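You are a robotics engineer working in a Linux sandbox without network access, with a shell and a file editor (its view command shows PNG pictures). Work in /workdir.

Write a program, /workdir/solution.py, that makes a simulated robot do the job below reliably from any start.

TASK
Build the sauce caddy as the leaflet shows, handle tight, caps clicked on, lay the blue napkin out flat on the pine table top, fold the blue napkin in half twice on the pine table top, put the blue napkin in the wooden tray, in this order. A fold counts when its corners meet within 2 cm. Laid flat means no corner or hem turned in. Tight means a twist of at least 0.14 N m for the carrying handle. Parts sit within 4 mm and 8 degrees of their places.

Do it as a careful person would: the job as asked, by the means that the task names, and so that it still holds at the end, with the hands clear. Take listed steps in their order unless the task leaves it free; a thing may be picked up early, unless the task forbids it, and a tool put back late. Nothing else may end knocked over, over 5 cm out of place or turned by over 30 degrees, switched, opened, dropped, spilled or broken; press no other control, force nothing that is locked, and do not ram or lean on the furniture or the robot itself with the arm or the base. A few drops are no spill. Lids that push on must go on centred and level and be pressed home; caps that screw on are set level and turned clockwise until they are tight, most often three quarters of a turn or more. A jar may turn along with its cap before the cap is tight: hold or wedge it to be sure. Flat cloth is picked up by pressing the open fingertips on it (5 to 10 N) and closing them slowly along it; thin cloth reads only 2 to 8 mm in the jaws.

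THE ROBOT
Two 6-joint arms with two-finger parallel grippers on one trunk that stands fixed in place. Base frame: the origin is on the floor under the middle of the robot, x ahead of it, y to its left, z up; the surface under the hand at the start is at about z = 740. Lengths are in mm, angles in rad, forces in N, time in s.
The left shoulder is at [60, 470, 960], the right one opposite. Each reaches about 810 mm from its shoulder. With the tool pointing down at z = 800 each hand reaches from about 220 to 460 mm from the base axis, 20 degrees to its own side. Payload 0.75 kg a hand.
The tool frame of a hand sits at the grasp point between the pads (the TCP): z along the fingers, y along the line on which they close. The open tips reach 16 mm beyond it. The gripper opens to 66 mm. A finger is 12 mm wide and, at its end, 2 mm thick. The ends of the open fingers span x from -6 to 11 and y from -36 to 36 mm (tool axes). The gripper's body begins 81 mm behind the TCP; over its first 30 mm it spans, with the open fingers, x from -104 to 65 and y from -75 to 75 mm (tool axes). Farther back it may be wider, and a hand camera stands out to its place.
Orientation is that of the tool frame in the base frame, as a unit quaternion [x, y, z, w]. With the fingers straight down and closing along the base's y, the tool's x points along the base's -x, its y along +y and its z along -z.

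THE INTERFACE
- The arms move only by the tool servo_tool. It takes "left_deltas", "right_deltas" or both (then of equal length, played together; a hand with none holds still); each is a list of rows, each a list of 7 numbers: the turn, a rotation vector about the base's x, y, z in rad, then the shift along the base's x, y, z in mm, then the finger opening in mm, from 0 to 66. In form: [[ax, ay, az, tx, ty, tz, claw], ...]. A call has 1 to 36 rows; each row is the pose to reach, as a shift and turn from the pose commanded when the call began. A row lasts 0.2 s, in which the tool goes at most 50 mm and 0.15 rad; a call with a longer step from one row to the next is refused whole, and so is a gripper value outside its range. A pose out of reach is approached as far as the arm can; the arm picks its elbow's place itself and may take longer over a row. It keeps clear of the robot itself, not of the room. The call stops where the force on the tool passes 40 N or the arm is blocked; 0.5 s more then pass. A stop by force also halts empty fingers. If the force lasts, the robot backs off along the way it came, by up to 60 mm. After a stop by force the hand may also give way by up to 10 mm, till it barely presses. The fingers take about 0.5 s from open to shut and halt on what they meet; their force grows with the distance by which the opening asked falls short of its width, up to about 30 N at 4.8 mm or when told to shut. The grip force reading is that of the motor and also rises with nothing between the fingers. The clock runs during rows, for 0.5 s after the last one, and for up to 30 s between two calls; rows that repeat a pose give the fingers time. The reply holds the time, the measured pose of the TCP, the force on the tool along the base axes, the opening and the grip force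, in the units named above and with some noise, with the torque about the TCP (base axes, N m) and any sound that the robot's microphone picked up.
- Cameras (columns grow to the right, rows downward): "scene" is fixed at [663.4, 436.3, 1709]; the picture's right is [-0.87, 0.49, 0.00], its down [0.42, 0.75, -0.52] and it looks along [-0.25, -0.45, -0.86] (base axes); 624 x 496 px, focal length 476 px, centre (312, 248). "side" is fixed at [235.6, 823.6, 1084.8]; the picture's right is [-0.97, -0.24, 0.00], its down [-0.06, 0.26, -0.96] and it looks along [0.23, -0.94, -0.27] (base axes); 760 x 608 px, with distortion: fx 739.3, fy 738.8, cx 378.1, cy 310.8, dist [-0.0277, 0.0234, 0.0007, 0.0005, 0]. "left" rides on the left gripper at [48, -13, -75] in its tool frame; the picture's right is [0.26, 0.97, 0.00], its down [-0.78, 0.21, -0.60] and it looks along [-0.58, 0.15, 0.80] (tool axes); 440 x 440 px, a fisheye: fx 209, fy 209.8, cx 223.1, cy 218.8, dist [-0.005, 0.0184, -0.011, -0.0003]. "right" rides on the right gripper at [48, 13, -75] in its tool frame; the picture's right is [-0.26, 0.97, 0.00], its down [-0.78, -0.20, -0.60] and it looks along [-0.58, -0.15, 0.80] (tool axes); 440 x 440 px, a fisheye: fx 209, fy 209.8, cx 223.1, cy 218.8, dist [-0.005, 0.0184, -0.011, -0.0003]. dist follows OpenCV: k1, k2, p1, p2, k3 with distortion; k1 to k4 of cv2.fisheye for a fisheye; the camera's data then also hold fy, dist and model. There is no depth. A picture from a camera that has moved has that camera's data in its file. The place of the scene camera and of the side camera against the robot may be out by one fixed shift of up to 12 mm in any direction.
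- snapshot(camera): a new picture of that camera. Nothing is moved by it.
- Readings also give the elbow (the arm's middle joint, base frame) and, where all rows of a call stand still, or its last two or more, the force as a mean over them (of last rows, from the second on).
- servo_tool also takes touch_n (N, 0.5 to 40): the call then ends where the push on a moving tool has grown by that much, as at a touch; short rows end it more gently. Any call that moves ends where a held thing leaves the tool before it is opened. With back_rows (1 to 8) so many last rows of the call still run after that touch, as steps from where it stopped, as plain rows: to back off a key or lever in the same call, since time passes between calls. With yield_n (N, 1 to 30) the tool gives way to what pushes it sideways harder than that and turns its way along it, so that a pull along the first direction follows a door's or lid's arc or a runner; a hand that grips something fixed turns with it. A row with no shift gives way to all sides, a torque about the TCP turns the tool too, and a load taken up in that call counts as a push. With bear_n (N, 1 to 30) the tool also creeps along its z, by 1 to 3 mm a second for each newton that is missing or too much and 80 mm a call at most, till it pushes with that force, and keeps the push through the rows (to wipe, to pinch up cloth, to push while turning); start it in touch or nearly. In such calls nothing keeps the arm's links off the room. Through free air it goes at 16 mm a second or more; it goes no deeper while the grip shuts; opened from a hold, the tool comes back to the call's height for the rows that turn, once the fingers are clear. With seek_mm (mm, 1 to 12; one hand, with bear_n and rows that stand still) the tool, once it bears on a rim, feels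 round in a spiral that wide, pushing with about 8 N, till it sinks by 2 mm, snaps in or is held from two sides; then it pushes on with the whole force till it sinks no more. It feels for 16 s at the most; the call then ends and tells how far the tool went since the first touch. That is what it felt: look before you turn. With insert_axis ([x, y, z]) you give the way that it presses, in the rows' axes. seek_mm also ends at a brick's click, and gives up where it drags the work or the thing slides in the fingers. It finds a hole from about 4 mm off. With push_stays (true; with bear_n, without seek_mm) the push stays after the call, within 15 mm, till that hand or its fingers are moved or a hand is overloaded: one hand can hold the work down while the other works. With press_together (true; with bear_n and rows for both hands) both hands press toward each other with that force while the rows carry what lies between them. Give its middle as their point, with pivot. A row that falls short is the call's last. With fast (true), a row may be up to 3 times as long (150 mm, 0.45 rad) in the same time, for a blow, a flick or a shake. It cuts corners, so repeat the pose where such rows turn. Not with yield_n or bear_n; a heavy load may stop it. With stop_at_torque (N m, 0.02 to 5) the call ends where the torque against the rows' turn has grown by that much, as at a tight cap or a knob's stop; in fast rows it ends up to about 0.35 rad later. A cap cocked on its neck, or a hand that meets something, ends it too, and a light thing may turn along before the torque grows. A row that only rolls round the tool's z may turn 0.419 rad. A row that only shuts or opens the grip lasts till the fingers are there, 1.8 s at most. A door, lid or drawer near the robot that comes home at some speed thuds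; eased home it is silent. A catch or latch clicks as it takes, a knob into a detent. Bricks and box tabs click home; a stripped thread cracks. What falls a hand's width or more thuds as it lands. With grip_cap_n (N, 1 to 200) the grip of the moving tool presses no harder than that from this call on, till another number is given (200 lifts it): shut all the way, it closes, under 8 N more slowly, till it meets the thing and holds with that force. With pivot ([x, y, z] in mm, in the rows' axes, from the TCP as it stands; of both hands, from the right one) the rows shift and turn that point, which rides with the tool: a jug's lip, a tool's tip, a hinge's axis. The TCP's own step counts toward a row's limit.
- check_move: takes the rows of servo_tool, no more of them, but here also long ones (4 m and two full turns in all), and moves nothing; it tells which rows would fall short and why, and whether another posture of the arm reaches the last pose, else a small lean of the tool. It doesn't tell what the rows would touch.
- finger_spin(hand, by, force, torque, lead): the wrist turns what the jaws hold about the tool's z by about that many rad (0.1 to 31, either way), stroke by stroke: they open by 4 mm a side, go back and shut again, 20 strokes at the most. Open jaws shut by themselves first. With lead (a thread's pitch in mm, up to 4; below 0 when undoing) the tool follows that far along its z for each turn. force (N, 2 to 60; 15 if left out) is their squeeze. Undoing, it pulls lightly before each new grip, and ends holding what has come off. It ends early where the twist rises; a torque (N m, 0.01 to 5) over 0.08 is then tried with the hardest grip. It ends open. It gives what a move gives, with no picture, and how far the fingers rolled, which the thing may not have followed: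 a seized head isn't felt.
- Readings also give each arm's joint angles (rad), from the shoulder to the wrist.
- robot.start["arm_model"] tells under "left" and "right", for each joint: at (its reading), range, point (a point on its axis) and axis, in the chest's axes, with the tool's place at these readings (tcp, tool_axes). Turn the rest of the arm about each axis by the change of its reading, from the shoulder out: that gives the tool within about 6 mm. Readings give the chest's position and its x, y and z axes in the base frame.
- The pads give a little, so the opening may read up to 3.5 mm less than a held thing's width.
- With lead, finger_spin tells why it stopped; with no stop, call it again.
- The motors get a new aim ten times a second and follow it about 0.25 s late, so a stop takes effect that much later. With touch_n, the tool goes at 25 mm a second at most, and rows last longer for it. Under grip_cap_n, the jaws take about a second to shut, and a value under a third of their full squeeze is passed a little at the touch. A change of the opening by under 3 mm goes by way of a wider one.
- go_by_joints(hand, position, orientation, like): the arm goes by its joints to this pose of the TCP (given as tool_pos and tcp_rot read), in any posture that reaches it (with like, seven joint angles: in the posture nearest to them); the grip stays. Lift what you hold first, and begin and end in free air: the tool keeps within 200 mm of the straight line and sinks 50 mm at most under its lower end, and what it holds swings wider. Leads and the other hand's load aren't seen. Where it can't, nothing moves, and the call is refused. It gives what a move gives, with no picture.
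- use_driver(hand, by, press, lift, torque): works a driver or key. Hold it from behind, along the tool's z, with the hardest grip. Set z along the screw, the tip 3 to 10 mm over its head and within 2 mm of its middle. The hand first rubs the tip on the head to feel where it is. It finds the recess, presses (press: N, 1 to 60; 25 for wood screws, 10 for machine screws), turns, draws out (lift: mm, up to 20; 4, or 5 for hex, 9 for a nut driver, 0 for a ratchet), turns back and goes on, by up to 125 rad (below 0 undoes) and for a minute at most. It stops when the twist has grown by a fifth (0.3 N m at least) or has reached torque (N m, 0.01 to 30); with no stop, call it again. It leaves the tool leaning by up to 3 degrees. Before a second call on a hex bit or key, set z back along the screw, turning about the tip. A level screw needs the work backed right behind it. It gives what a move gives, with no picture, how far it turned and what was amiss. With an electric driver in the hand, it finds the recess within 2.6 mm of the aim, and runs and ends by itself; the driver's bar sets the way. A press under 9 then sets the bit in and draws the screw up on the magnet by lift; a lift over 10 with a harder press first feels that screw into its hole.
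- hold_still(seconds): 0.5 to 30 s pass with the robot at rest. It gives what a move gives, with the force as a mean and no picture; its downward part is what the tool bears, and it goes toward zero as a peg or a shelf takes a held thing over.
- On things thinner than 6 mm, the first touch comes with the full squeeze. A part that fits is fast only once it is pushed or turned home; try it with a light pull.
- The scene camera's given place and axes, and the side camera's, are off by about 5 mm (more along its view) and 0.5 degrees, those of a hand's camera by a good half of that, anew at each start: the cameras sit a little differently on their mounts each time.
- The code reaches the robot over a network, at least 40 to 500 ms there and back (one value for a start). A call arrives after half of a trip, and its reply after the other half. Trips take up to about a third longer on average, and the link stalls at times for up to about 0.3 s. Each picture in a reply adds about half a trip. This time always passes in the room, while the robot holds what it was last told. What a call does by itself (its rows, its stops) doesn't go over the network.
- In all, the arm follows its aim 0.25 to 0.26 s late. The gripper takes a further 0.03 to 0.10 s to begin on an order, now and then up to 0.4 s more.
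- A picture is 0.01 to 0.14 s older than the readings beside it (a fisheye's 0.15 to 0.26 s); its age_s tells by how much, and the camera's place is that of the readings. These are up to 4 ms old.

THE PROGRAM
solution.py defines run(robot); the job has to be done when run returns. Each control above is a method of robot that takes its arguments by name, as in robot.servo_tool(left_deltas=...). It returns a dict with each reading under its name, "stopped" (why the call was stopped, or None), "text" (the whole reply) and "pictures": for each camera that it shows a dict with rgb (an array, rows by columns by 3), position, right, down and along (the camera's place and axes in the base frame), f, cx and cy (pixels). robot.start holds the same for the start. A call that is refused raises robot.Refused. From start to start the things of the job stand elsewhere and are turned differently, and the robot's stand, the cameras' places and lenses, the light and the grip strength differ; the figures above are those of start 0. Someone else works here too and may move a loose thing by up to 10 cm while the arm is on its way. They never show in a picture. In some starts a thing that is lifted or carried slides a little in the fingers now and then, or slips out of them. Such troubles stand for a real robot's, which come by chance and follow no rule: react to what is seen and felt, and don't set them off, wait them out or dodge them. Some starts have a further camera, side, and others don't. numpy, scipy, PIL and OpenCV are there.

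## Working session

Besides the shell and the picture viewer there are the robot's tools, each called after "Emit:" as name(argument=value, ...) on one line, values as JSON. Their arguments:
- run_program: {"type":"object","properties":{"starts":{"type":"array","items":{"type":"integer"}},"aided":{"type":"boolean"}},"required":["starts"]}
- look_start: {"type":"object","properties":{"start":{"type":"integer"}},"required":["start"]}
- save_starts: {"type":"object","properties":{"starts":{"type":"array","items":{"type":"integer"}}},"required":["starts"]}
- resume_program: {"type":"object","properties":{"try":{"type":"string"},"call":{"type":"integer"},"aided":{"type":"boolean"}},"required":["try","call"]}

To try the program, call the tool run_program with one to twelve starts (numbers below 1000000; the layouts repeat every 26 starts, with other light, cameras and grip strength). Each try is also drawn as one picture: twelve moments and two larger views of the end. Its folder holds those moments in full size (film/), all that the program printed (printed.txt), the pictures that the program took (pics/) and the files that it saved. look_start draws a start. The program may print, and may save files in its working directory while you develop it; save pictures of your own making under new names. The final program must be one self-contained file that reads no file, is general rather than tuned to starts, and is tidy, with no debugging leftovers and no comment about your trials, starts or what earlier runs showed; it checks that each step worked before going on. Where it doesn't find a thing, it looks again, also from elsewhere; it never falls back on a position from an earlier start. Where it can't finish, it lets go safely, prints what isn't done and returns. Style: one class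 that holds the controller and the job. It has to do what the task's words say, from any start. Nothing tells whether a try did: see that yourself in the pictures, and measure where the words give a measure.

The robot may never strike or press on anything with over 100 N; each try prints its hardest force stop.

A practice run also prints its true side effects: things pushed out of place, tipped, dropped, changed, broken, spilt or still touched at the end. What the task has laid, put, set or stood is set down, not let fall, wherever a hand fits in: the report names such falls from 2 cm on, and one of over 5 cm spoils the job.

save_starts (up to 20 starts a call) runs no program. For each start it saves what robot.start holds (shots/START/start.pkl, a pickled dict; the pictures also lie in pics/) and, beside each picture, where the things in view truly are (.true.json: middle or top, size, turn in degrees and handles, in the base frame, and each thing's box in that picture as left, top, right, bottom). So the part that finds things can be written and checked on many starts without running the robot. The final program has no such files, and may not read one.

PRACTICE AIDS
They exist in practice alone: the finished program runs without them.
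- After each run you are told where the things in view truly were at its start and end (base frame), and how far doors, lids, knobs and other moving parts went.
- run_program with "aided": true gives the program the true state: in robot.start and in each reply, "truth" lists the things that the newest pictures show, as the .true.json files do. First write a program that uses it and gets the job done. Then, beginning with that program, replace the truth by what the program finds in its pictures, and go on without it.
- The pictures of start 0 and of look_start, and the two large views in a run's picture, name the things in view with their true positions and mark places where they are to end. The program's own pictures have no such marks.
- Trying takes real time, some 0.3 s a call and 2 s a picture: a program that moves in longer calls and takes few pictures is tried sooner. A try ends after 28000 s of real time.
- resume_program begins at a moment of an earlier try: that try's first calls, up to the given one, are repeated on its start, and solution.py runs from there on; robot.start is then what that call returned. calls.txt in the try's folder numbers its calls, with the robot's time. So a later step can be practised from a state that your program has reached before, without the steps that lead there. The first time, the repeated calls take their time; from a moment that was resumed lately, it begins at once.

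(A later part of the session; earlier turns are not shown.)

```bash
cd /workdir && cat src/50_motion.py src/60_seeing.py
```

```text
class Job:
    """Controls the robot and does the job. A step that can't be done raises RuntimeError."""

    def __init__(self, robot):
        self.robot = robot
        self.reading = dict(robot.start)
        self.things = {}
        self.heap = np.zeros((0, 3))
        self.cameras = {}
        self.arms = {}
        for name, picture in robot.start['pictures'].items():
            camera = self.cameras[name] = Record(pine=None, mount=self.camera_pose(picture))
            if name in HANDS:
                camera.mount = compose(invert(self.read_pose(name)), camera.mount)
                camera.error = unknown([.006] * 3 + [3, 3, 6])
                self.arms[name] = Record(
                    error=unknown([.025, .02, .02, .06, .04, .05, 5, 5, 5]), gap=OPEN, load=None,
                    play=np.radians([.08, .5, .4, .15, .25, .1]), slack=np.zeros(6))
            else:
                camera.error = unknown([.009] * 3 + [8, 8, 12])

    # ------------------------------------------------------------ moving

    def call(self, control, **arguments):
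        reply = getattr(self.robot, control)(**arguments)
        self.reading.update(reply)
        self.follow_up()
        return reply

    def read_pose(self, hand):
        return (np.array(self.reading[hand + '_tool_pos'], float),
                Rotation.from_quat(self.reading[hand + '_tcp_rot']).as_matrix())

    def gap(self, hand):
        return self.reading[hand + '_finger_gap']

    def joints(self, hand):
        return inverse(hand, *self.read_pose(hand))

    def joints_for(self, hand, pose):
        error = self.arms[hand].error.value
        return inverse(hand, pose[0] - error[6:], pose[1]) - error[:6]

    def tool(self, hand, joints=None):
        """Where the tool truly is, now or at these joint readings."""
        error = self.arms[hand].error.value
        pos, rot = forward(hand, (self.joints(hand) if joints is None else joints) + error[:6])
        return pos + error[6:], rot

    def send(self, steps, **options):
        """Plays (shift, turn) steps, counted from the present command, in calls of legal size."""
        still = (np.zeros(3), np.eye(3))
        rows = {hand: [still] for hand in steps}
        for row in zip(*steps.values()):
            count = 1 + int(max(max(norm(pos - done[-1][0]) / 49.5,
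                                    norm(turn_vector(rot @ done[-1][1].T)) / .148)
                                for (pos, rot), done in zip(row, rows.values())))
            for step, done in zip(row, rows.values()):
                done += between(done[-1], step, count)
        for first in range(0, max(map(len, rows.values())) - 1, 36):
            reply = self.call('servo_tool', **options, **{
                hand + '_deltas': [np.r_[turn_vector(rot @ done[first][1].T), pos - done[first][0],
                                         self.arms[hand].gap].tolist()
                                   for pos, rot in done[first + 1:first + 37]]
                for hand, done in rows.items()})
            if reply['stopped']:
                break
        return reply

    def stay(self, hands, rows, **options):
        return self.send({hand: [(np.zeros(3), np.eye(3))] * rows for hand in hands}, **options)

    def grip(self, hand, gap, **options):
        self.arms[hand].gap = gap
        return self.stay([hand], 4, **options)

    def follow(self, tracks, speed=1., rest=0, **options):
        """Moves along tracks of joint angles, leading each joint by the lag its friction causes."""
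        poses = [[forward(hand, q) for q in track] for hand, track in tracks.items()]
        lengths = np.max([[max(norm(b[0] - a[0]) / 36, norm(turn_vector(b[1] @ a[1].T)) / .11)
                           for a, b in zip(way, way[1:])] for way in poses], 0)
        marks = np.r_[0, np.cumsum(lengths + 1e-6)]
        time = np.linspace(0, 1, int(marks[-1] / speed) + 3)[1:]
        eased = marks[-1] * (time - .1 * np.sin(2 * np.pi * time) - .025 * np.sin(4 * np.pi * time))
        steps, before = {}, {}
        for hand, track in tracks.items():
            arm, start = self.arms[hand], self.read_pose(hand)
            before[hand], last, steps[hand] = arm.slack, track[0], []
            for q in np.transpose([np.interp(eased, marks, joint) for joint in np.transpose(track)]):
                arm.slack = np.clip(arm.slack + (q - last) / .0015, -1, 1)
                pos, rot = forward(hand, q + (arm.slack - before[hand]) * arm.play)
                steps[hand].append((pos - start[0], rot @ start[1].T))
                last = q
            steps[hand] += steps[hand][-1:] * rest
        reply = self.send(steps, **options)
        if not (reply['stopped'] or options) and marks[-1] < 5:
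            for hand, track in tracks.items():
                arm = self.arms[hand]
                reversal = (arm.slack - before[hand]) * (abs(track[-1] - track[0]) > .02)
                short = np.clip(track[-1] - self.joints(hand), -.012, .012)
                arm.play = np.clip(arm.play + .07 * reversal * short, 0, .022)
        return reply

    def line(self, hand, poses, start=None):
        """The track that leads straight from pose to pose."""
        track = [self.joints(hand) if start is None else start]
        for a, b in zip([self.tool(hand, track[0]), *poses], poses):
            track += [self.joints_for(hand, pose) for pose in between(a, b, 12)]
        return track

    def swing(self, hand, pose):
        """The track on which all joints turn evenly to a pose."""
        return list(np.linspace(self.joints(hand), self.joints_for(hand, pose), 25))

    def move(self, hand, *poses, **options):
        return self.follow({hand: self.line(hand, poses)}, **options)

    def settle(self, hand, pose, tolerance=1.5, tries=4):
        """Moves to a pose, and on until the soft arm has really got there."""
        for _ in range(tries):
            pos, rot = self.tool(hand)
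            if (norm((pose[0] - pos) * (1, 1, .6)) < tolerance
                    and norm(turn_vector(pose[1] @ rot.T)) < .015 * tolerance):
                return True
            if self.move(hand, pose, speed=.5, rest=1)['stopped']:
                break
        return False

    def rest_pose(self, hand):
        return np.array([290., 600. * SIDE[hand], 1060.]), pointing(.3 * SIDE[hand])

    # ------------------------------------------------------------ seeing

    @staticmethod
    def camera_pose(picture):
        left, _, right = np.linalg.svd(np.transpose([picture[k] for k in ('right', 'down', 'along')]))
        return np.array(picture['position'], float), left @ right

    def look(self, name):
        """Takes a picture; the view's pose follows the calibration."""
        picture = self.call('snapshot', camera=name)['pictures'][name]
        camera, rgb = self.cameras[name], np.asarray(picture['rgb'])
        if camera.pine is None:
            camera.pine = pine_colour(rgb)
        view = Record(
            name=name, fisheye=picture.get('model') == 'fisheye',
            focal=np.array([picture['f'], picture.get('fy', picture['f'])]),
            centre=np.array([picture['cx'], picture['cy']]),
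            dist=np.array(picture.get('dist', [0] * 5), float),
            smooth=cv2.GaussianBlur(rgb, (0, 0), .7), maps=colour_maps(rgb, camera.pine),
            free=np.full(rgb.shape[:2], 255, np.uint8))
        if name in HANDS:
            joints = inverse(name, *compose(self.camera_pose(picture), invert(camera.mount)))
            flex = unknown([.001] * 3 + [.3] * 3)
            view.unknowns = [camera.error, self.arms[name].error, flex]
            view.hand = Record(unknowns=view.unknowns[1:], gap=self.gap(name),
                               pose=lambda: displaced(self.tool(name, joints), flex.value))
            view.pose = lambda: displaced(compose(view.hand.pose(), camera.mount), camera.error.value)
        else:
            view.unknowns = [camera.error]
            view.pose = lambda: displaced(camera.mount, camera.error.value)
        self.refresh(view)
        return view

    def refresh(self, view):
        """Brings a view's pose up to date; masks the hand's own fingers and the leaflet's print."""
        view.pos, view.rot = view.pose()
        view.free[:] = 0 if view.name in HANDS else 255
        if view.name in HANDS:
            pos, rot = view.hand.pos, view.hand.rot = view.hand.pose()
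            cv2.circle(view.free, view.centre.astype(int).tolist(), int(1.08 * view.focal[0]), 255, -1)
            view.free[int(view.centre[1] + .65 * view.focal[1]):] = 0
            for piece in finger_pieces(view.hand.gap):
                blank_out(view.free, project(view, piece @ rot.T + pos), 2)
        view.open = np.minimum(view.free, 255 - view.maps['dark'])
        view.real = view.open.copy()
        leaflet = self.things['leaflet']
        if leaflet.pos is not None:
            slope = np.array([LEAFLET_LEAN, 0, LEAFLET_HEIGHT])
            face = np.array([[slope * t + (0, y * (LEAFLET_HALF + 5), 0) for y in np.linspace(-1, 1, 7)]
                             for t in np.linspace(0, 1, 5)]) @ leaflet.rot.T + leaflet.pos
            for i, k in product(range(4), range(6)):
                patch = face[i:i + 2, k:k + 2].reshape(4, 3)
                if ((patch - view.pos) @ view.rot[:, 2]).min() > 0:
                    blank_out(view.real, project(view, patch), 1)

    def add_thing(self, name, kind, colour, base=None, offset=()):
        self.things[name] = Record(name=name, kind=kind, colour=colour, pos=None, rot=np.eye(3),
                                   base=self.things.get(base), offset=np.array(offset, float),
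                                   fitted=False)

    def scan(self, views, thing, near=None, radius=0.):
        """Searches for a standing thing, near a place or all over the table; gives score and pose."""
        coarse = {'table': 30, 'leaflet': 16, 'tray': 12, 'caddy': 10}.get(thing.kind, 6)
        yaws = {'leaflet': np.arange(-.35, .36, .07), 'tray': np.arange(8) * np.pi / 16,
                'caddy': np.arange(8) * np.pi / 16}.get(thing.kind, [0.])
        if near is not None:
            places = grid(at_height(near, TABLE), radius, radius, coarse)
        elif thing.kind == 'table':
            places = grid((570, 0, TABLE), 150, 390, coarse)
        elif thing.kind == 'leaflet':
            places = grid(self.things['table'].pos + (80, 0, 0), 112, 496, coarse)
        else:
            places = grid(self.things['table'].pos, *BOX['table'][:2], coarse)
        if thing.kind not in ('table', 'leaflet') and self.things['leaflet'].pos is not None:
            local = (places - self.things['leaflet'].pos) @ self.things['leaflet'].rot
            places = places[(local[:, 0] < 0) | (abs(local[:, 1]) > LEAFLET_HALF)]
        _, pos, yaw = search(views, thing, places, yaws)
        score, pos, yaw = search(views, thing, grid(pos, coarse, coarse, coarse / 4),
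                                 yaw + np.linspace(-.09, .09, 7) if len(yaws) > 1 else yaws)
        return score, (pos, rot_z(yaw))

    def find_all(self, views):
        for thing in self.things.values():
            thing.score, pose = self.scan(views, thing)
            thing.pos, thing.rot = pose if thing.score > .25 or thing.kind == 'table' else (None, pose[1])
            if thing.kind == 'leaflet':
                for view in views:
                    self.refresh(view)

    def calibrate(self, views, sightings, noise):
        """Fits the arms, the cameras and the things' places to what has been seen."""
        blocks = {id(block): block for view in views for block in view.unknowns}
        places = [loosen(thing, on_table(thing))
                  for thing in self.things.values() if thing.pos is not None]
        adjust(sightings, [*blocks.values(), *places], noise)
        for view in views:
            self.refresh(view)

    def spot(self, views, radius):
        """Rough sightings of the things' middles, for as long as the cameras are far off."""
        sightings = []
        for view, thing in product(views, self.things.values()):
            if thing.pos is not None and thing.kind not in ('table', 'leaflet'):
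                score, (pos, _) = self.scan([view], thing, thing.pos, radius)
                middle = UP * template(thing.kind)[0][0, 2]
                if score > .5:
                    sightings.append(Record(view=view, thing=thing, points=np.array([middle] * 2),
                                            pixels=project(view, pos + middle), across=np.eye(2)))
        return sightings

    @staticmethod
    def edges(view, thing, reach):
        eye = (view.pos - thing.pos) @ thing.rot
        return [trace(view, thing, edge, reach) for edge in outlines(thing, eye) if len(edge[0])]

    @staticmethod
    def finger_edges(view, reach):
        sightings = []
        for side, (outward, tip, root) in product((-1, 1), FINGER_EDGES):
            points = (np.linspace(tip, root, 24) + (0, view.hand.gap / 2, 0)) * (1, side, 1)
            tangents = np.tile(unit(points[1] - points[0]), (len(points), 1))
            normals = np.tile((0., side * outward, 0.), (len(points), 1))
            sightings.append(trace(view, view.hand, (points, tangents, normals, 'finger'), reach))
        return sightings

    def survey(self):
        """Looks the table over, finds the things and calibrates both arms against them."""
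        self.add_thing('table', 'table', 'pine')
        self.add_thing('leaflet', 'leaflet', 'white')
        self.add_thing('tray', 'tray', 'brown')
        self.add_thing('caddy', 'caddy', 'brown')
        self.add_thing('handle', 'handle', 'brown', 'caddy', UP * BOX['caddy'][2])
        wells = {colour: (x * WELL_OFFSET, y * WELL_OFFSET, WELL_FLOOR) for colour, (x, y) in WELL_OF.items()}
        self.add_thing('salt', 'salt', 'white', 'caddy', wells['white'])
        for colour in SAUCES:
            self.add_thing(colour + ' bottle', 'bottle', colour, 'caddy', wells[colour])
            self.add_thing(colour + ' cap', 'cap', colour, colour + ' bottle', UP * CAP_SEAT)
        self.follow({hand: self.swing(hand, self.rest_pose(hand)) for hand in HANDS})
        fixed = [self.look(name) for name in self.cameras if name not in HANDS]
        views = list(fixed)
        for index in range(len(SURVEY)):
            tracks = {}
            for hand, lead in zip(HANDS, (0, len(SURVEY) // 2)):
                mirror = np.array([1, SIDE[hand], 1, 1, SIDE[hand], SIDE[hand]])
                pos, spot, heading = np.split(mirror * SURVEY[(index + lead) % len(SURVEY)], [3, 5])
                rot = aimed(at_height(spot, TABLE) - pos, heading[0])
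                tracks[hand] = self.swing(hand, (pos, rot))
                self.arms[hand].gap = OPEN if index % 3 != 1 else 40.
            self.follow(tracks, rest=2)
            views += [self.look(hand) for hand in HANDS]
        self.work_out(fixed, views)
        self.find_heap(views)
        self.find_plate(views)

    def work_out(self, fixed, views):
        def fingers(reach):
            return [s for view in views[len(fixed):] for s in self.finger_edges(view, reach)]

        for reach in (22, 14, 8, 4):
            self.calibrate(views, fingers(reach), reach)
        for evidence, radius, noise in ((fixed, 96, 6.), (views, 36, 3.)):
            self.find_all(evidence)
            self.calibrate(views, self.spot(views, radius) + fingers(4), noise)
        for reaches in ((8, 6, 4), (5, 3, 2, 2)):
            self.find_all(views)
            marks = [thing for thing in self.things.values()
                     if thing.pos is not None and thing.kind not in ('leaflet', 'salt', 'handle')]
            for reach in reaches:
                found = [s for view, thing in product(views, marks) for s in self.edges(view, thing, reach)]
                self.calibrate(views, found + fingers(reach), .4 * reach)
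        self.find_all(views)
        for thing in self.things.values():
            if thing.pos is not None and thing.kind != 'leaflet':
                self.measure(views, thing, on_table(thing))

    def measure(self, views, thing, sigma, frame=None, reaches=(8, 5, 3, 2, 2)):
        """Fits a thing's pose to its edges; gives the share of them that was found in place."""
        change = loosen(thing, sigma, frame)
        for reach in reaches:
            sightings = [s for view in views for s in self.edges(view, thing, reach)]
            adjust(sightings, [change], .5 * reach)
        found = sum((abs(misfit(s)) < 1.2).sum() for s in sightings)
        return found / (sum(s.expected for s in sightings) + 5)

    def isolate(self, view, thing):
        """A copy of the view in which things that hide this one, or look like it, are masked."""
        view = Record(**{**vars(view), 'free': view.free.copy()})
        for other in self.things.values():
            if other is thing or other.pos is None or other.kind in ('table', 'leaflet'):
                continue
            hull = hull_points(other)
            nearer = thing.pos is None or thing.kind in BOX or other.pos[2] > thing.pos[2] + 40 or (
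                norm((other.pos - view.pos)[:2]) < norm((thing.pos - view.pos)[:2]))
            if ((other.colour == thing.colour and thing.kind != 'handle') or (nearer and other.kind in PROFILE)
                    ) and ((hull - view.pos) @ view.rot[:, 2]).min() > 0:
                blank_out(view.free, project(view, hull), 2)
        view.open, view.real = np.minimum(view.open, view.free), np.minimum(view.real, view.free)
        return view

    def recheck(self, view, thing):
        """Measures a thing on the table anew, even if it was moved; tells whether it is seen."""
        view = self.isolate(view, thing)
        self.measure([view], thing, on_table(thing))
        self.follow_up()
        return True

    def find_heap(self, views):
        """The space that the napkin fills, as points."""
        table = self.things['table']
        points = np.vstack([grid(table.pos + UP * z, *BOX['table'][:2], 10) for z in range(2, 70, 12)])
        blue, seen = np.zeros((2, len(points)))
        for view in views:
            pixels = project(view, points)
            visible = sample(view.real, pixels)
            blue += visible * sample(view.maps['blue'], pixels)
            seen += visible
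        self.heap = points[blue > .8 * seen + .3]
```

```bash
cd /workdir && cat src/70_planning.py src/80_caddy.py src/99_run.py
```

```text
    # ------------------------------------------------------------ planning

    def arm_spheres(self, hand, track, gap=None):
        """Spheres that cover the arm and its load, for each set of joint angles."""
        arm = self.arms[hand]
        body = hand_spheres(hand, self.gap(hand) if gap is None else gap)
        for thing in self.carried(hand) if gap is None else ():
            pos, rot = compose(invert(self.tool(hand)), (thing.pos, thing.rot))
            spheres = thing_spheres(thing)
            body = np.vstack([body, np.c_[spheres[:, :3] @ rot.T + pos, spheres[:, 3]]])
        centres = []
        for q in track:
            elbow, wrist, rot = arm_frames(hand, q + arm.error.value[:6])
            centres.append(np.vstack([(body[:, :3] + UP * HAND_LENGTH) @ rot.T + wrist,
                                      np.linspace(elbow, wrist, 6)]))
        return np.array(centres) + arm.error.value[6:], np.r_[body[:, 3], [48] * 6]

    def clearance(self, hand, track, gap=None, ignore=()):
        """How far the arm keeps from everything; given a gap, as if empty and the other parked."""
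        centres, radii = self.arm_spheres(hand, track, gap)
        room = centres[..., 2] - TABLE + np.where(radii < 8, 30, 0)
        room = np.minimum(room, norm((centres - SHOULDER[hand])[..., :2]) - 90
                          + 3 * np.maximum(centres[..., 2] - SHOULDER[hand][2], 0))
        skipped = [thing.name for thing in (*ignore, *self.carried(hand))]
        for thing in self.things.values():
            if thing.pos is not None and thing.name not in skipped:
                room = np.minimum(room, distance_to(thing, centres))
        if len(self.heap):
            room = np.minimum(room, KDTree(self.heap).query(centres, distance_upper_bound=120)[0] - 4)
        if gap is None:
            others, sizes = self.arm_spheres(OTHER[hand], [self.joints(OTHER[hand])])
            for centre, size in zip(others[0][sizes > 10], sizes[sizes > 10]):
                room = np.minimum(room, norm(centres - centre) - size - 10)
        return (room - radii).min(1)

    def reaches(self, hand, *poses):
        return all(within_limits(self.joints_for(hand, pose)) for pose in poses)

    def awkwardness(self, hand, poses, gap, headroom=0., ignore=()):
        """A cost for each pose, which is come at from above; infinite where it can't be taken."""
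        joints = np.array([[self.joints_for(hand, raised(pose, height))
                            for height in np.linspace(0, headroom, 3 if headroom else 1)]
                           for pose in poses])
        cost = np.full(len(poses), np.inf)
        fine = ((joints > JOINT_LOW + .05) & (joints < JOINT_HIGH - .05)).all((1, 2))
        if fine.any():
            q = joints[fine]
            room = self.clearance(hand, q.reshape(-1, 6), gap, ignore).reshape(len(q), -1).min(1)
            cost[fine] = (np.where(room > 1, 4 * np.exp(-room.clip(0) / 8), np.inf)
                          + 1.5 * ramp(q[:, :, 2].min(1), 1.1, .5) ** 2 + ramp(q[:, 0, 4], .6, .15) ** 2
                          + .3 * q[:, 0, 3] ** 2 + .04 * q[:, 0, 5] ** 2)
        return cost

    def overhead(self, hand, pose, z):
        """The pose raised to a height, and drawn in as far as the arm's reach demands."""
        pos = at_height(pose[0], max(z, pose[0][2]))
        for _ in range(15):
            if self.joints_for(hand, (pos, pose[1]))[2] > JOINT_LOW[2] - .05:
                break
            pos = pos + 12 * unit((SHOULDER[hand] - pos) * (1, 1, 0))
        return pos, pose[1]

    def travel(self, hand, pose, speed=1.):
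        """Goes to a pose in free air on a way that keeps clear of everything."""
        ways = []
        for z in (0, 880, 920, 960, 1000, 1050, 1100, 1160):
            track = self.line(hand, [self.overhead(hand, self.tool(hand), z)])
            top = self.joints_for(hand, self.overhead(hand, pose, z))
            track += list(np.linspace(track[-1], top, 30)) + self.line(hand, [pose], top)
            room = self.clearance(hand, track)
            ways.append((min(room[12:44].min(), 30), -z, track))
            if ways[-1][0] == 30:
                break
        return self.follow({hand: max(ways)[2]}, speed, rest=2)

    def park(self, hand):
        if norm(self.tool(hand)[0] - self.rest_pose(hand)[0]) > 40:
            self.travel(hand, self.rest_pose(hand))

    def best_grasp(self, hand, thing, pose, tilt, gap, ignore=()):
        """The cost and heading of the best grasp at this tilt, were the thing at this pose."""
        headings = bearing((pose[0] - SHOULDER[hand]) @ pose[1]) + np.arange(24) * np.pi / 12
        cost = self.awkwardness(hand, [grasp_on(thing.kind, pose, heading, tilt) for heading in headings],
                                gap, HOVER, [thing, *ignore])
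        return cost.min(), headings[cost.argmin()]

    def grasp_costs(self, hand, thing, pose, play, tilts=TILTS):
        gap = min(OPEN, GRASP[thing.kind][2] + play)
        return np.array([self.best_grasp(hand, thing, pose, tilt, gap, self.mates(thing, pose))[0]
                         + (.5 if tilt >= 0 else 1.5) * abs(tilt) for tilt in tilts])

    def mates(self, thing, pose):
        """The part that the thing is joined to, if the pose is its seat."""
        return [thing.base] if norm(pose[0] - self.seat(thing)[0]) < 1 else []

    def viewpoint(self, target, places, hands=HANDS):
        """The hand and pose, with the camera at one of the places, from which to see a point best."""
        options = []
        for hand in hands:
            poses, penalties = [], []
            for place, heading, tilt in product(places, np.arange(12) * np.pi / 6, (0, .35, .7)):
                rot = pointing(heading, tilt)
                off_axis = np.arccos(unit(target - place) @ rot[:, 2])
                if off_axis < .3 or (off_axis < .75 and -.3 < unit(target - place) @ rot[:, 0] < .05):
                    poses.append((place - rot @ self.cameras[hand].mount[0], rot))
                    penalties.append(off_axis + norm(target - place) / 300
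                                     + norm(place - self.tool(hand)[0]) / 1500)
            if poses:
                cost = self.awkwardness(hand, [raised(pose, -20) for pose in poses], OPEN, 20) + penalties
                options.append((cost.min(), hand, poses[cost.argmin()]))
        cost, hand, pose = min(options, default=(np.inf, None, None))
        return (hand, pose) if np.isfinite(cost) else None

    def look_at(self, target, places, hands=HANDS):
        """A view of a point from one of the places, or None if no hand gets there."""
        found = self.viewpoint(target, places, hands)
        if not found:
            return None
        hand, pose = found
        self.park(OTHER[hand])
        self.arms[hand].gap = OPEN
        self.travel(hand, pose)
        return self.look(hand)

    # ------------------------------------------------------------ handling parts

    def seat(self, thing):
        """Where the part belongs, on its base as that stands now."""
        return compose((thing.base.pos, thing.base.rot), (thing.offset, np.eye(3)))

    def carried(self, hand):
        load = self.arms[hand].load
        if load is None:
            return []
        return [load] + [thing for thing in self.things.values() if thing.fitted and load.kind == 'caddy']

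    def follow_up(self):
        """Moves what the hands hold along with them, and fitted parts along with their bases."""
        for hand, arm in self.arms.items():
            if arm.load is not None:
                arm.load.pos, arm.load.rot = compose(self.tool(hand), arm.hold)
        for thing in self.things.values():
            if thing.fitted:
                thing.pos, thing.rot = self.seat(thing)

    def find_plate(self, views):
        """Turns the caddy's frame so that the brass plate lies toward its -y."""
        caddy = self.things['caddy']
        sides = [caddy.rot @ rot_z(k * np.pi / 2) for k in range(4)]

        def evidence(view):
            view = self.isolate(view, caddy)
            brass, weight = np.transpose([brassiness(view, caddy.pos, rot) for rot in sides])
            return (np.clip(brass, 0, .25) - .09) * weight

        total, unseen = sum(map(evidence, views), np.zeros(4)), [0, 1, 2, 3]
        while unseen and not (total.max() > .15 and np.sort(total)[2] < .01):
            side = max(unseen, key=total.__getitem__)
            unseen.remove(side)
            places = [sides[side] @ (x, -y, z) + caddy.pos
                      for x in (-80, 0, 80) for y, z in ((170, 150), (200, 190), (230, 250))]
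            view = self.look_at(sides[side] @ (0, -68, 14) + caddy.pos, places)
            if view:
                total += 3 * evidence(view)
        caddy.rot = sides[total.argmax()]

    def pick(self, hand, thing, tilt):
        """Takes a part up from the table; tells whether it is in the hand."""
        arm, width = self.arms[hand], GRASP[thing.kind][2]
        self.park(OTHER[hand])
        cost, heading = self.best_grasp(hand, thing, (thing.pos, thing.rot), tilt, min(OPEN, width + 22))
        planned = thing.pos

        def grasp():
            return grasp_on(thing.kind, (thing.pos, thing.rot), heading, tilt)

        arm.gap = OPEN
        self.travel(hand, raised(grasp(), HOVER))
        for height in (20, 0):
            if not self.recheck(self.look(hand), thing) or norm(thing.pos - planned) > 12:
                self.move(hand, self.overhead(hand, self.tool(hand), TABLE + 200))
                return False
            arm.gap = min(OPEN, width + 22)
            self.settle(hand, raised(grasp(), height), 1.5 + height / 8)
        self.grip(hand, 0.)
        if abs(self.gap(hand) + 2 - width) > 6:
            self.let_go(hand)
            return False
        pos, rot = compose(invert(self.tool(hand)), (thing.pos, thing.rot))
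        middle = pos + rot[:, 2] * GRASP[thing.kind][0]
        arm.load, arm.hold = thing, (pos - middle * (0, 1, 0), rot)
        self.move(hand, raised(self.tool(hand), HOVER), speed=.5, rest=2)
        return self.check_hold(hand, self.look(hand))

    def check_hold(self, hand, view):
        """Measures how the part lies in the fingers; tells whether it is still there."""
        arm = self.arms[hand]
        thing, tool = arm.load, (view.hand.pos, view.hand.rot)
        if self.gap(hand) < 4:
            arm.load = thing.pos = None
            return False
        thing.pos, thing.rot = compose(tool, arm.hold)
        pads = (thing.pos + thing.rot[:, 2] * GRASP[thing.kind][0], tool[1])
        self.measure([view], thing, [.05, .1, 0, 3, .5, 3], pads, (14, 9, 5, 3, 2, 2))
        arm.hold = compose(invert(tool), (thing.pos, thing.rot))
        return True

    def let_go(self, hand, play=14):
        self.arms[hand].load = None
        self.grip(hand, min(OPEN, self.gap(hand) + play))
        self.move(hand, self.overhead(hand, self.tool(hand), self.tool(hand)[0][2] + HOVER), speed=.4, rest=2)

    def holding_at(self, hand, pos, rot):
        """The tool's pose, near to this rotation, at which its load stands upright at pos."""
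        offset, within = self.arms[hand].hold
        axis = rot @ within[:, 2]
        rot = turn(unit(np.cross(axis, UP)) * np.arccos(np.clip(axis[2], -1, 1))) @ rot
        return pos - rot @ offset, rot

    def bring(self, hand, pose, height):
        """Carries the load to above a pose; gives the tool's rotation for setting it down."""
        thing, axis = self.arms[hand].load, self.arms[hand].hold[1][:, 2]
        tilt = np.arctan2(-axis[0], -axis[2])
        _, heading = self.best_grasp(hand, thing, pose, tilt, self.gap(hand) + 12, self.mates(thing, pose))
        rot = grasp_on(thing.kind, pose, heading, tilt)[1]
        self.travel(hand, self.holding_at(hand, pose[0] + UP * height, rot), speed=.8)
        return rot

    def press(self, hand, force, rows, **options):
        return self.stay([hand], rows, bear_n=force, insert_axis=[0, 0, -1], **options)

    def set_down(self, hand, pos):
        """Stands the load on the table."""
        thing = self.arms[hand].load
        rot = self.bring(hand, (pos, np.eye(3)), 30)
        if self.check_hold(hand, self.look(hand)):
            self.settle(hand, self.holding_at(hand, pos + UP * 6, rot))
            self.press(hand, 1, 6)
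            self.let_go(hand, 22)
            thing.pos, thing.rot = pos, np.eye(3)

    def offer_up(self, hand, thing, height):
        """Brings the held part to just above its seat, by sight; tells whether it is there."""
        for _ in range(3):
            planned = self.seat(thing)
            rot = self.bring(hand, planned, height + 25)
            view = self.look(hand)
            if not self.check_hold(hand, view):
                return False
            self.recheck(view, self.things['caddy'])
            if norm(self.seat(thing)[0] - planned[0]) < 8:
                break
        self.settle(hand, self.holding_at(hand, self.seat(thing)[0] + UP * (height + 7), rot), 2.5)
        view = self.look(hand)
        if not self.check_hold(hand, view):
            return False
        self.recheck(view, self.things['caddy'])
        self.settle(hand, self.holding_at(hand, self.seat(thing)[0] + UP * height, rot), 1., 6)
        return True

    def screw_on(self, hand, handle):
        if self.offer_up(hand, handle, 16):
            self.press(hand, 5, 6, seek_mm=5)
            self.look(hand)
            for _ in range(2):
                self.call('finger_spin', hand=hand, by=20., force=30, torque=.22, lead=1.5)
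                self.look(hand)
                break
            self.let_go(hand)

    def put_in_well(self, hand, thing):
        if self.offer_up(hand, thing, 26):
            self.press(hand, 3, 10, seek_mm=5)
            self.look(hand)
            self.let_go(hand, 10)

    def click_on(self, hand, cap):
        if self.offer_up(hand, cap, 14):
            self.press(hand, 5, 8)
            self.look(hand)
            self.press(hand, 25, 12)
            self.look(hand)
            self.let_go(hand, 10)

    def route(self, thing):
        """The hand and tilt to take a part with, and where to stand it for the other hand, if need be."""
        here = {hand: self.grasp_costs(hand, thing, (thing.pos, thing.rot), 22) for hand in HANDS}
        there = {hand: self.grasp_costs(hand, thing, self.seat(thing), 10) for hand in HANDS}
        if thing.kind == 'handle':
            there = {hand: np.where(TILTS == 0, cost, np.inf) for hand, cost in there.items()}
        options = [((here[hand] + there[hand]).min(), hand, TILTS[(here[hand] + there[hand]).argmin()], None)
                   for hand in HANDS]
        if min(options)[0] > 4:
            spots = self.free_spots(thing)
            last = min(HANDS, key=lambda hand: there[hand].min())
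            first = min(HANDS, key=lambda hand: here[hand].min())
            far = np.maximum(norm(spots - SHOULDER[last]), norm(spots - SHOULDER[first]) - 110)
            for spot in spots[np.argsort(far.clip(520) + norm(spots - thing.pos) / 20)[:14]]:
                pose = (spot, np.eye(3))
                onward = self.grasp_costs(last, thing, pose, 22, [TILTS[there[last].argmin()]])[0]
                cost = here[first] + self.grasp_costs(first, thing, pose, 22) + onward + there[last].min()
                options.append((cost.min() + 1, first, TILTS[cost.argmin()], spot))
        cost, *plan = min(options, key=lambda option: option[0])
        if not np.isfinite(cost):
            raise RuntimeError(f'no hand can get at the {thing.name}')
        return plan

    def free_spots(self, thing):
        """Places on the table with room all round."""
        table = self.things['table']
        spots = grid(table.pos, BOX['table'][0] - 40, BOX['table'][1] - 50, 25)
        room = np.min([distance_to(other, spots + UP * 10) for other in self.things.values()
                       if other.pos is not None and other is not thing], 0)
        if len(self.heap):
            room = np.minimum(room, KDTree(self.heap[:, :2]).query(spots[:, :2])[0])
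        return spots[room > 50]

    def fit(self, thing, join):
        """Gets a part onto its seat, trying again until it is seen to sit there."""
        for _ in range(3):
            hand, tilt, spot = self.route(thing)
            if not self.pick(hand, thing, tilt):
                continue
            if spot is not None:
                self.set_down(hand, spot)
                continue
            join(hand, thing)
            thing.fitted = True
            self.look(hand)
            return
        raise RuntimeError(f'the {thing.name} would not go on')

    def build_caddy(self):
        self.fit(self.things['handle'], self.screw_on)
        for name in ['salt'] + [colour + ' bottle' for colour in SAUCES]:
            self.fit(self.things[name], self.put_in_well)
        for colour in SAUCES:
            self.fit(self.things[colour + ' cap'], self.click_on)


def run(robot):
    Job(robot).run()
```

```bash
cd /workdir && cat dev/hooks.py dev/build.py dev/replay.py dev/ed.py dev/traced.txt dev/wrap.py
```

```text
np.set_printoptions(precision=2,suppress=True,linewidth=200)
TNAME={'caddy':'sauce caddy','salt':'salt shaker','handle':'carrying handle','tray':'wooden tray','table':'pine table top','leaflet':'leaflet',**{f'{c} bottle':f'{c} squeeze bottle' for c in SAUCES},**{f'{c} cap':f'{c} nozzle cap' for c in SAUCES}}
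class DevJob(Job):
    logfile='log.txt'
    def __init__(s,robot):
        s.T={t['name']:t for t in robot.start.get('truth',[])};s.views=[]
        super().__init__(robot)
    def say(s,*a):
        with open(s.logfile,'a') as f: print('%d t%.0f'%(s.robot.n,s.reading['t']),*a,file=f)
    def call(s,control,**k):
        r=super().call(control,**k)
        s.T.update({t['name']:t for t in r.get('truth',[])})
        x=[l for l in r['text'].split('\n') if l and not l.startswith(('left_','right_','chest','t:','left joints','right joints'))]
        if control!='snapshot' and (x or r['stopped']): s.say('  <',control,{a:b for a,b in k.items() if 'deltas' not in a and a!='insert_axis'},'STOP' if r['stopped'] else '',x)
        return r
    def truth(s,name): return s.T.get(TNAME.get(name,name))
    def tr(s,name):
        t=s.truth(name)
        return t and '[T %s z%s tilt %s yaw %s]'%(t['centre'][:2],t['foot_top_z'],t.get('tilt'),t['yaw'])
    def measure(s,views,thing,*a,**k):
        p=thing.pos;r=super().measure(views,thing,*a,**k)
        if len(views)<6:s.say('  measure',thing.name,thing.pos.round(1),'d',(thing.pos-p).round(1),'axis',np.degrees(thing.rot[:2,2]).round(1),'share %.2f'%r,s.tr(thing.name) or '')
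        return r
    def settle(s,hand,pose,*a,**k):
        n=s.robot.n;r=super().settle(hand,pose,*a,**k);p,R=s.tool(hand)
        s.say('  settle',s.robot.n-n,(p-pose[0]).round(1),np.degrees(turn_vector(R@pose[1].T)).round(1));return r
    def press(s,hand,*a,**k):
        p=s.tool(hand)[0];r=super().press(hand,*a,**k);L=s.arms[hand].load
        s.say('  press',a,k,'moved',(s.tool(hand)[0]-p).round(1),'F',s.reading[hand+'_ft_force'],'gap',s.gap(hand),'load-seat',(L.pos-s.seat(L)[0]).round(1) if L is not None and L.base is not None else '');return r
def _short(x):
    if isinstance(x,Record):return getattr(x,'name','rec')
    if isinstance(x,np.ndarray):return str(x.round(1).tolist()) if x.size<13 and x.shape!=(3,3) else 'arr'
    if isinstance(x,(list,tuple)):return '('+','.join(map(_short,x[:6]))+')'
    if isinstance(x,dict):return '{'+','.join(f'{k}:{_short(v)}' for k,v in x.items())+'}'
    if isinstance(x,float):return '%.2f'%x
    return getattr(x,'__name__',str(x))
def _trace(name):
    def f(s,*a,**k):
        s.say('>',name,_short(a));r=getattr(Job,name)(s,*a,**k)
        if r is not None:s.say('=',name,_short(r),'gaps',s.gap('left'),s.gap('right'))
        return r
    if hasattr(Job,name):setattr(DevJob,name,f)
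for _n in open('/workdir/dev/traced.txt').read().split():_trace(_n)
"""build.py final | build.py dev 'python statements using job'"""
import sys,glob
src=''.join(open(f).read() for f in sorted(glob.glob('/workdir/src/*.py')))
open('/workdir/dev/sol.py','w').write(src)
if len(sys.argv)>1:
    if sys.argv[1]=='dev':
        body=sys.argv[2] if len(sys.argv)>2 else 'job.run()'
        if body.endswith('.py'): body=open(body).read()
        src+='\n\nBODY='+repr(body)+'\n'+open('/workdir/dev/wrap.py').read()
    open('/workdir/solution.py','w').write(src)
compile(src,'x','exec')
import pickle,sys,os,glob,time
os.environ.setdefault('OMP_NUM_THREADS','1');os.environ.setdefault('OPENBLAS_NUM_THREADS','1')
from sol import *
import sol
from mont import mont
cv2.setNumThreads(1)
exec(open('/workdir/dev/hooks.py').read())
def records(run):
    f=open(f'{run}/rec.pkl','rb');L=[]
    while True:
        try:L.append(pickle.load(f))
        except Exception:return L
def dec(r): return {**r,'pictures':{c:{**p,'rgb':cv2.imdecode(p['rgb'],1)} for c,p in r['pictures'].items()}}
class End(BaseException):pass
class Replay:
    class Refused(Exception):pass
    def __init__(s,run,stop=None): s.L=records(run);s.start=dec(s.L[0][2]);s.n=0;s.stop=stop
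    def __getattr__(s,name):
        def f(**k):
            s.n+=1
            if s.n>=len(s.L) or s.L[s.n][0]!=name or (s.stop and s.n>s.stop): raise End(s.n,name)
            return dec(s.L[s.n][2])
        return f
def rundir(s,n=None): return sorted(glob.glob(f'/workdir/runs/{"%03d"%n if n else "*"}_start{s}'))[-1]
def mk(run,stop=None,log='/dev/null'):
    j=DevJob(Replay(run,stop));j.logfile=log;return j
COL=dict(red=(0,0,255),green=(0,255,0),yellow=(0,255,255),blue=(255,0,0),brown=(0,70,140),white=(255,255,255),dark=(120,0,120),pine=(90,110,110))
def paint(v): return np.clip(sum(v.maps[k][...,None]/255*np.array(c) for k,c in COL.items()),0,255).astype(np.uint8)
def dots(im,uv,sc,col,r=7):
    for u in np.reshape(uv,(-1,2)):
        if np.abs(u).max()<2000:cv2.circle(im,tuple((((u+.5)*sc-.5)*8).astype(int).tolist()),r,col,-1,cv2.LINE_AA,3)
def show(v,things=(),sc=1,sight=(),mask=True):
    im=cv2.resize(v.smooth[...,::-1],None,fx=sc,fy=sc,interpolation=cv2.INTER_CUBIC)
    if mask:cv2.drawContours(im,cv2.findContours(cv2.resize(v.free,None,fx=sc,fy=sc,interpolation=0),cv2.RETR_LIST,1)[0],-1,(160,0,160),1)
    for t in things:
        if t.pos is None:continue
        P=template('leaflet')[0] if t.kind=='leaflet' else np.vstack([e[0] for e in outlines(t,(v.pos-t.pos)@t.rot)])
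        dots(im,project(v,P@t.rot.T+t.pos),sc,(255,255,0))
    for s in sight:
        if s.view is v:dots(im,s.pixels,sc,(0,0,255))
    return im
import glob
def rep(a,b,n=1):
    fs=[f for f in glob.glob('/workdir/src/*.py') if a in open(f).read()]
    assert len(fs)==1,(fs,a[:80]);s=open(fs[0]).read();assert n==0 or s.count(a)==n,(s.count(a),a[:80])
    open(fs[0],'w').write(s.replace(a,b))
def span(a,z,b):
    """replace from the start of a up to (not including) z"""
    fs=[f for f in glob.glob('/workdir/src/*.py') if a in open(f).read()]
    assert len(fs)==1,(fs,a[:80]);s=open(fs[0]).read();assert s.count(a)==1,a
    i=s.index(a);k=len(s) if z is None else s.index(z,i+len(a))
    open(fs[0],'w').write(s[:i]+b+s[k:])
def fn(b):
    """replace the function or method of the same name"""
    import re
    m=re.search(r'^( *)def (\w+)\(',b,re.M);ind,name=m.groups();a=f'\n{ind}def {name}('
    fs=[f for f in glob.glob('/workdir/src/*.py') if a in open(f).read()];assert len(fs)==1,(fs,name)
    s=open(fs[0]).read();i=s.index(a)+1
    e=re.search(r'\n\n+(?= {0,%d}\S)|\n*\Z'%len(ind),s[i:])
    open(fs[0],'w').write(s[:i]+b.strip('\n')+s[i+e.start():])
route pick set_down offer_up look_at find_plate fit
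import pickle, traceback, time as _time
cv2.setNumThreads(1)
class Recorder:
    def __init__(s,rb):
        s.rb=rb;s.start=rb.start;s.Refused=rb.Refused;s.f=open('rec.pkl','wb');s.n=0;s.put('start',{},rb.start)
    def put(s,name,k,r):
        r=dict(r);r['pictures']={c:{**p,'rgb':cv2.imencode('.png',p['rgb'])[1]} for c,p in r.get('pictures',{}).items()}
        pickle.dump((name,k,r),s.f);s.f.flush()
    def __getattr__(s,name):
        def f(**k):
            r=getattr(s.rb,name)(**k);s.n+=1;s.put(name,k,r);return r
        return f
exec(open('/workdir/dev/hooks.py').read())
def run(robot):
    job=DevJob(Recorder(robot));t0=_time.time()
    try: exec(BODY,{**globals(),'job':job})
    except Exception:
        job.say(traceback.format_exc());print(traceback.format_exc()[-400:])
    job.say('END real',round(_time.time()-t0),'cpu',round(_time.process_time()))
```

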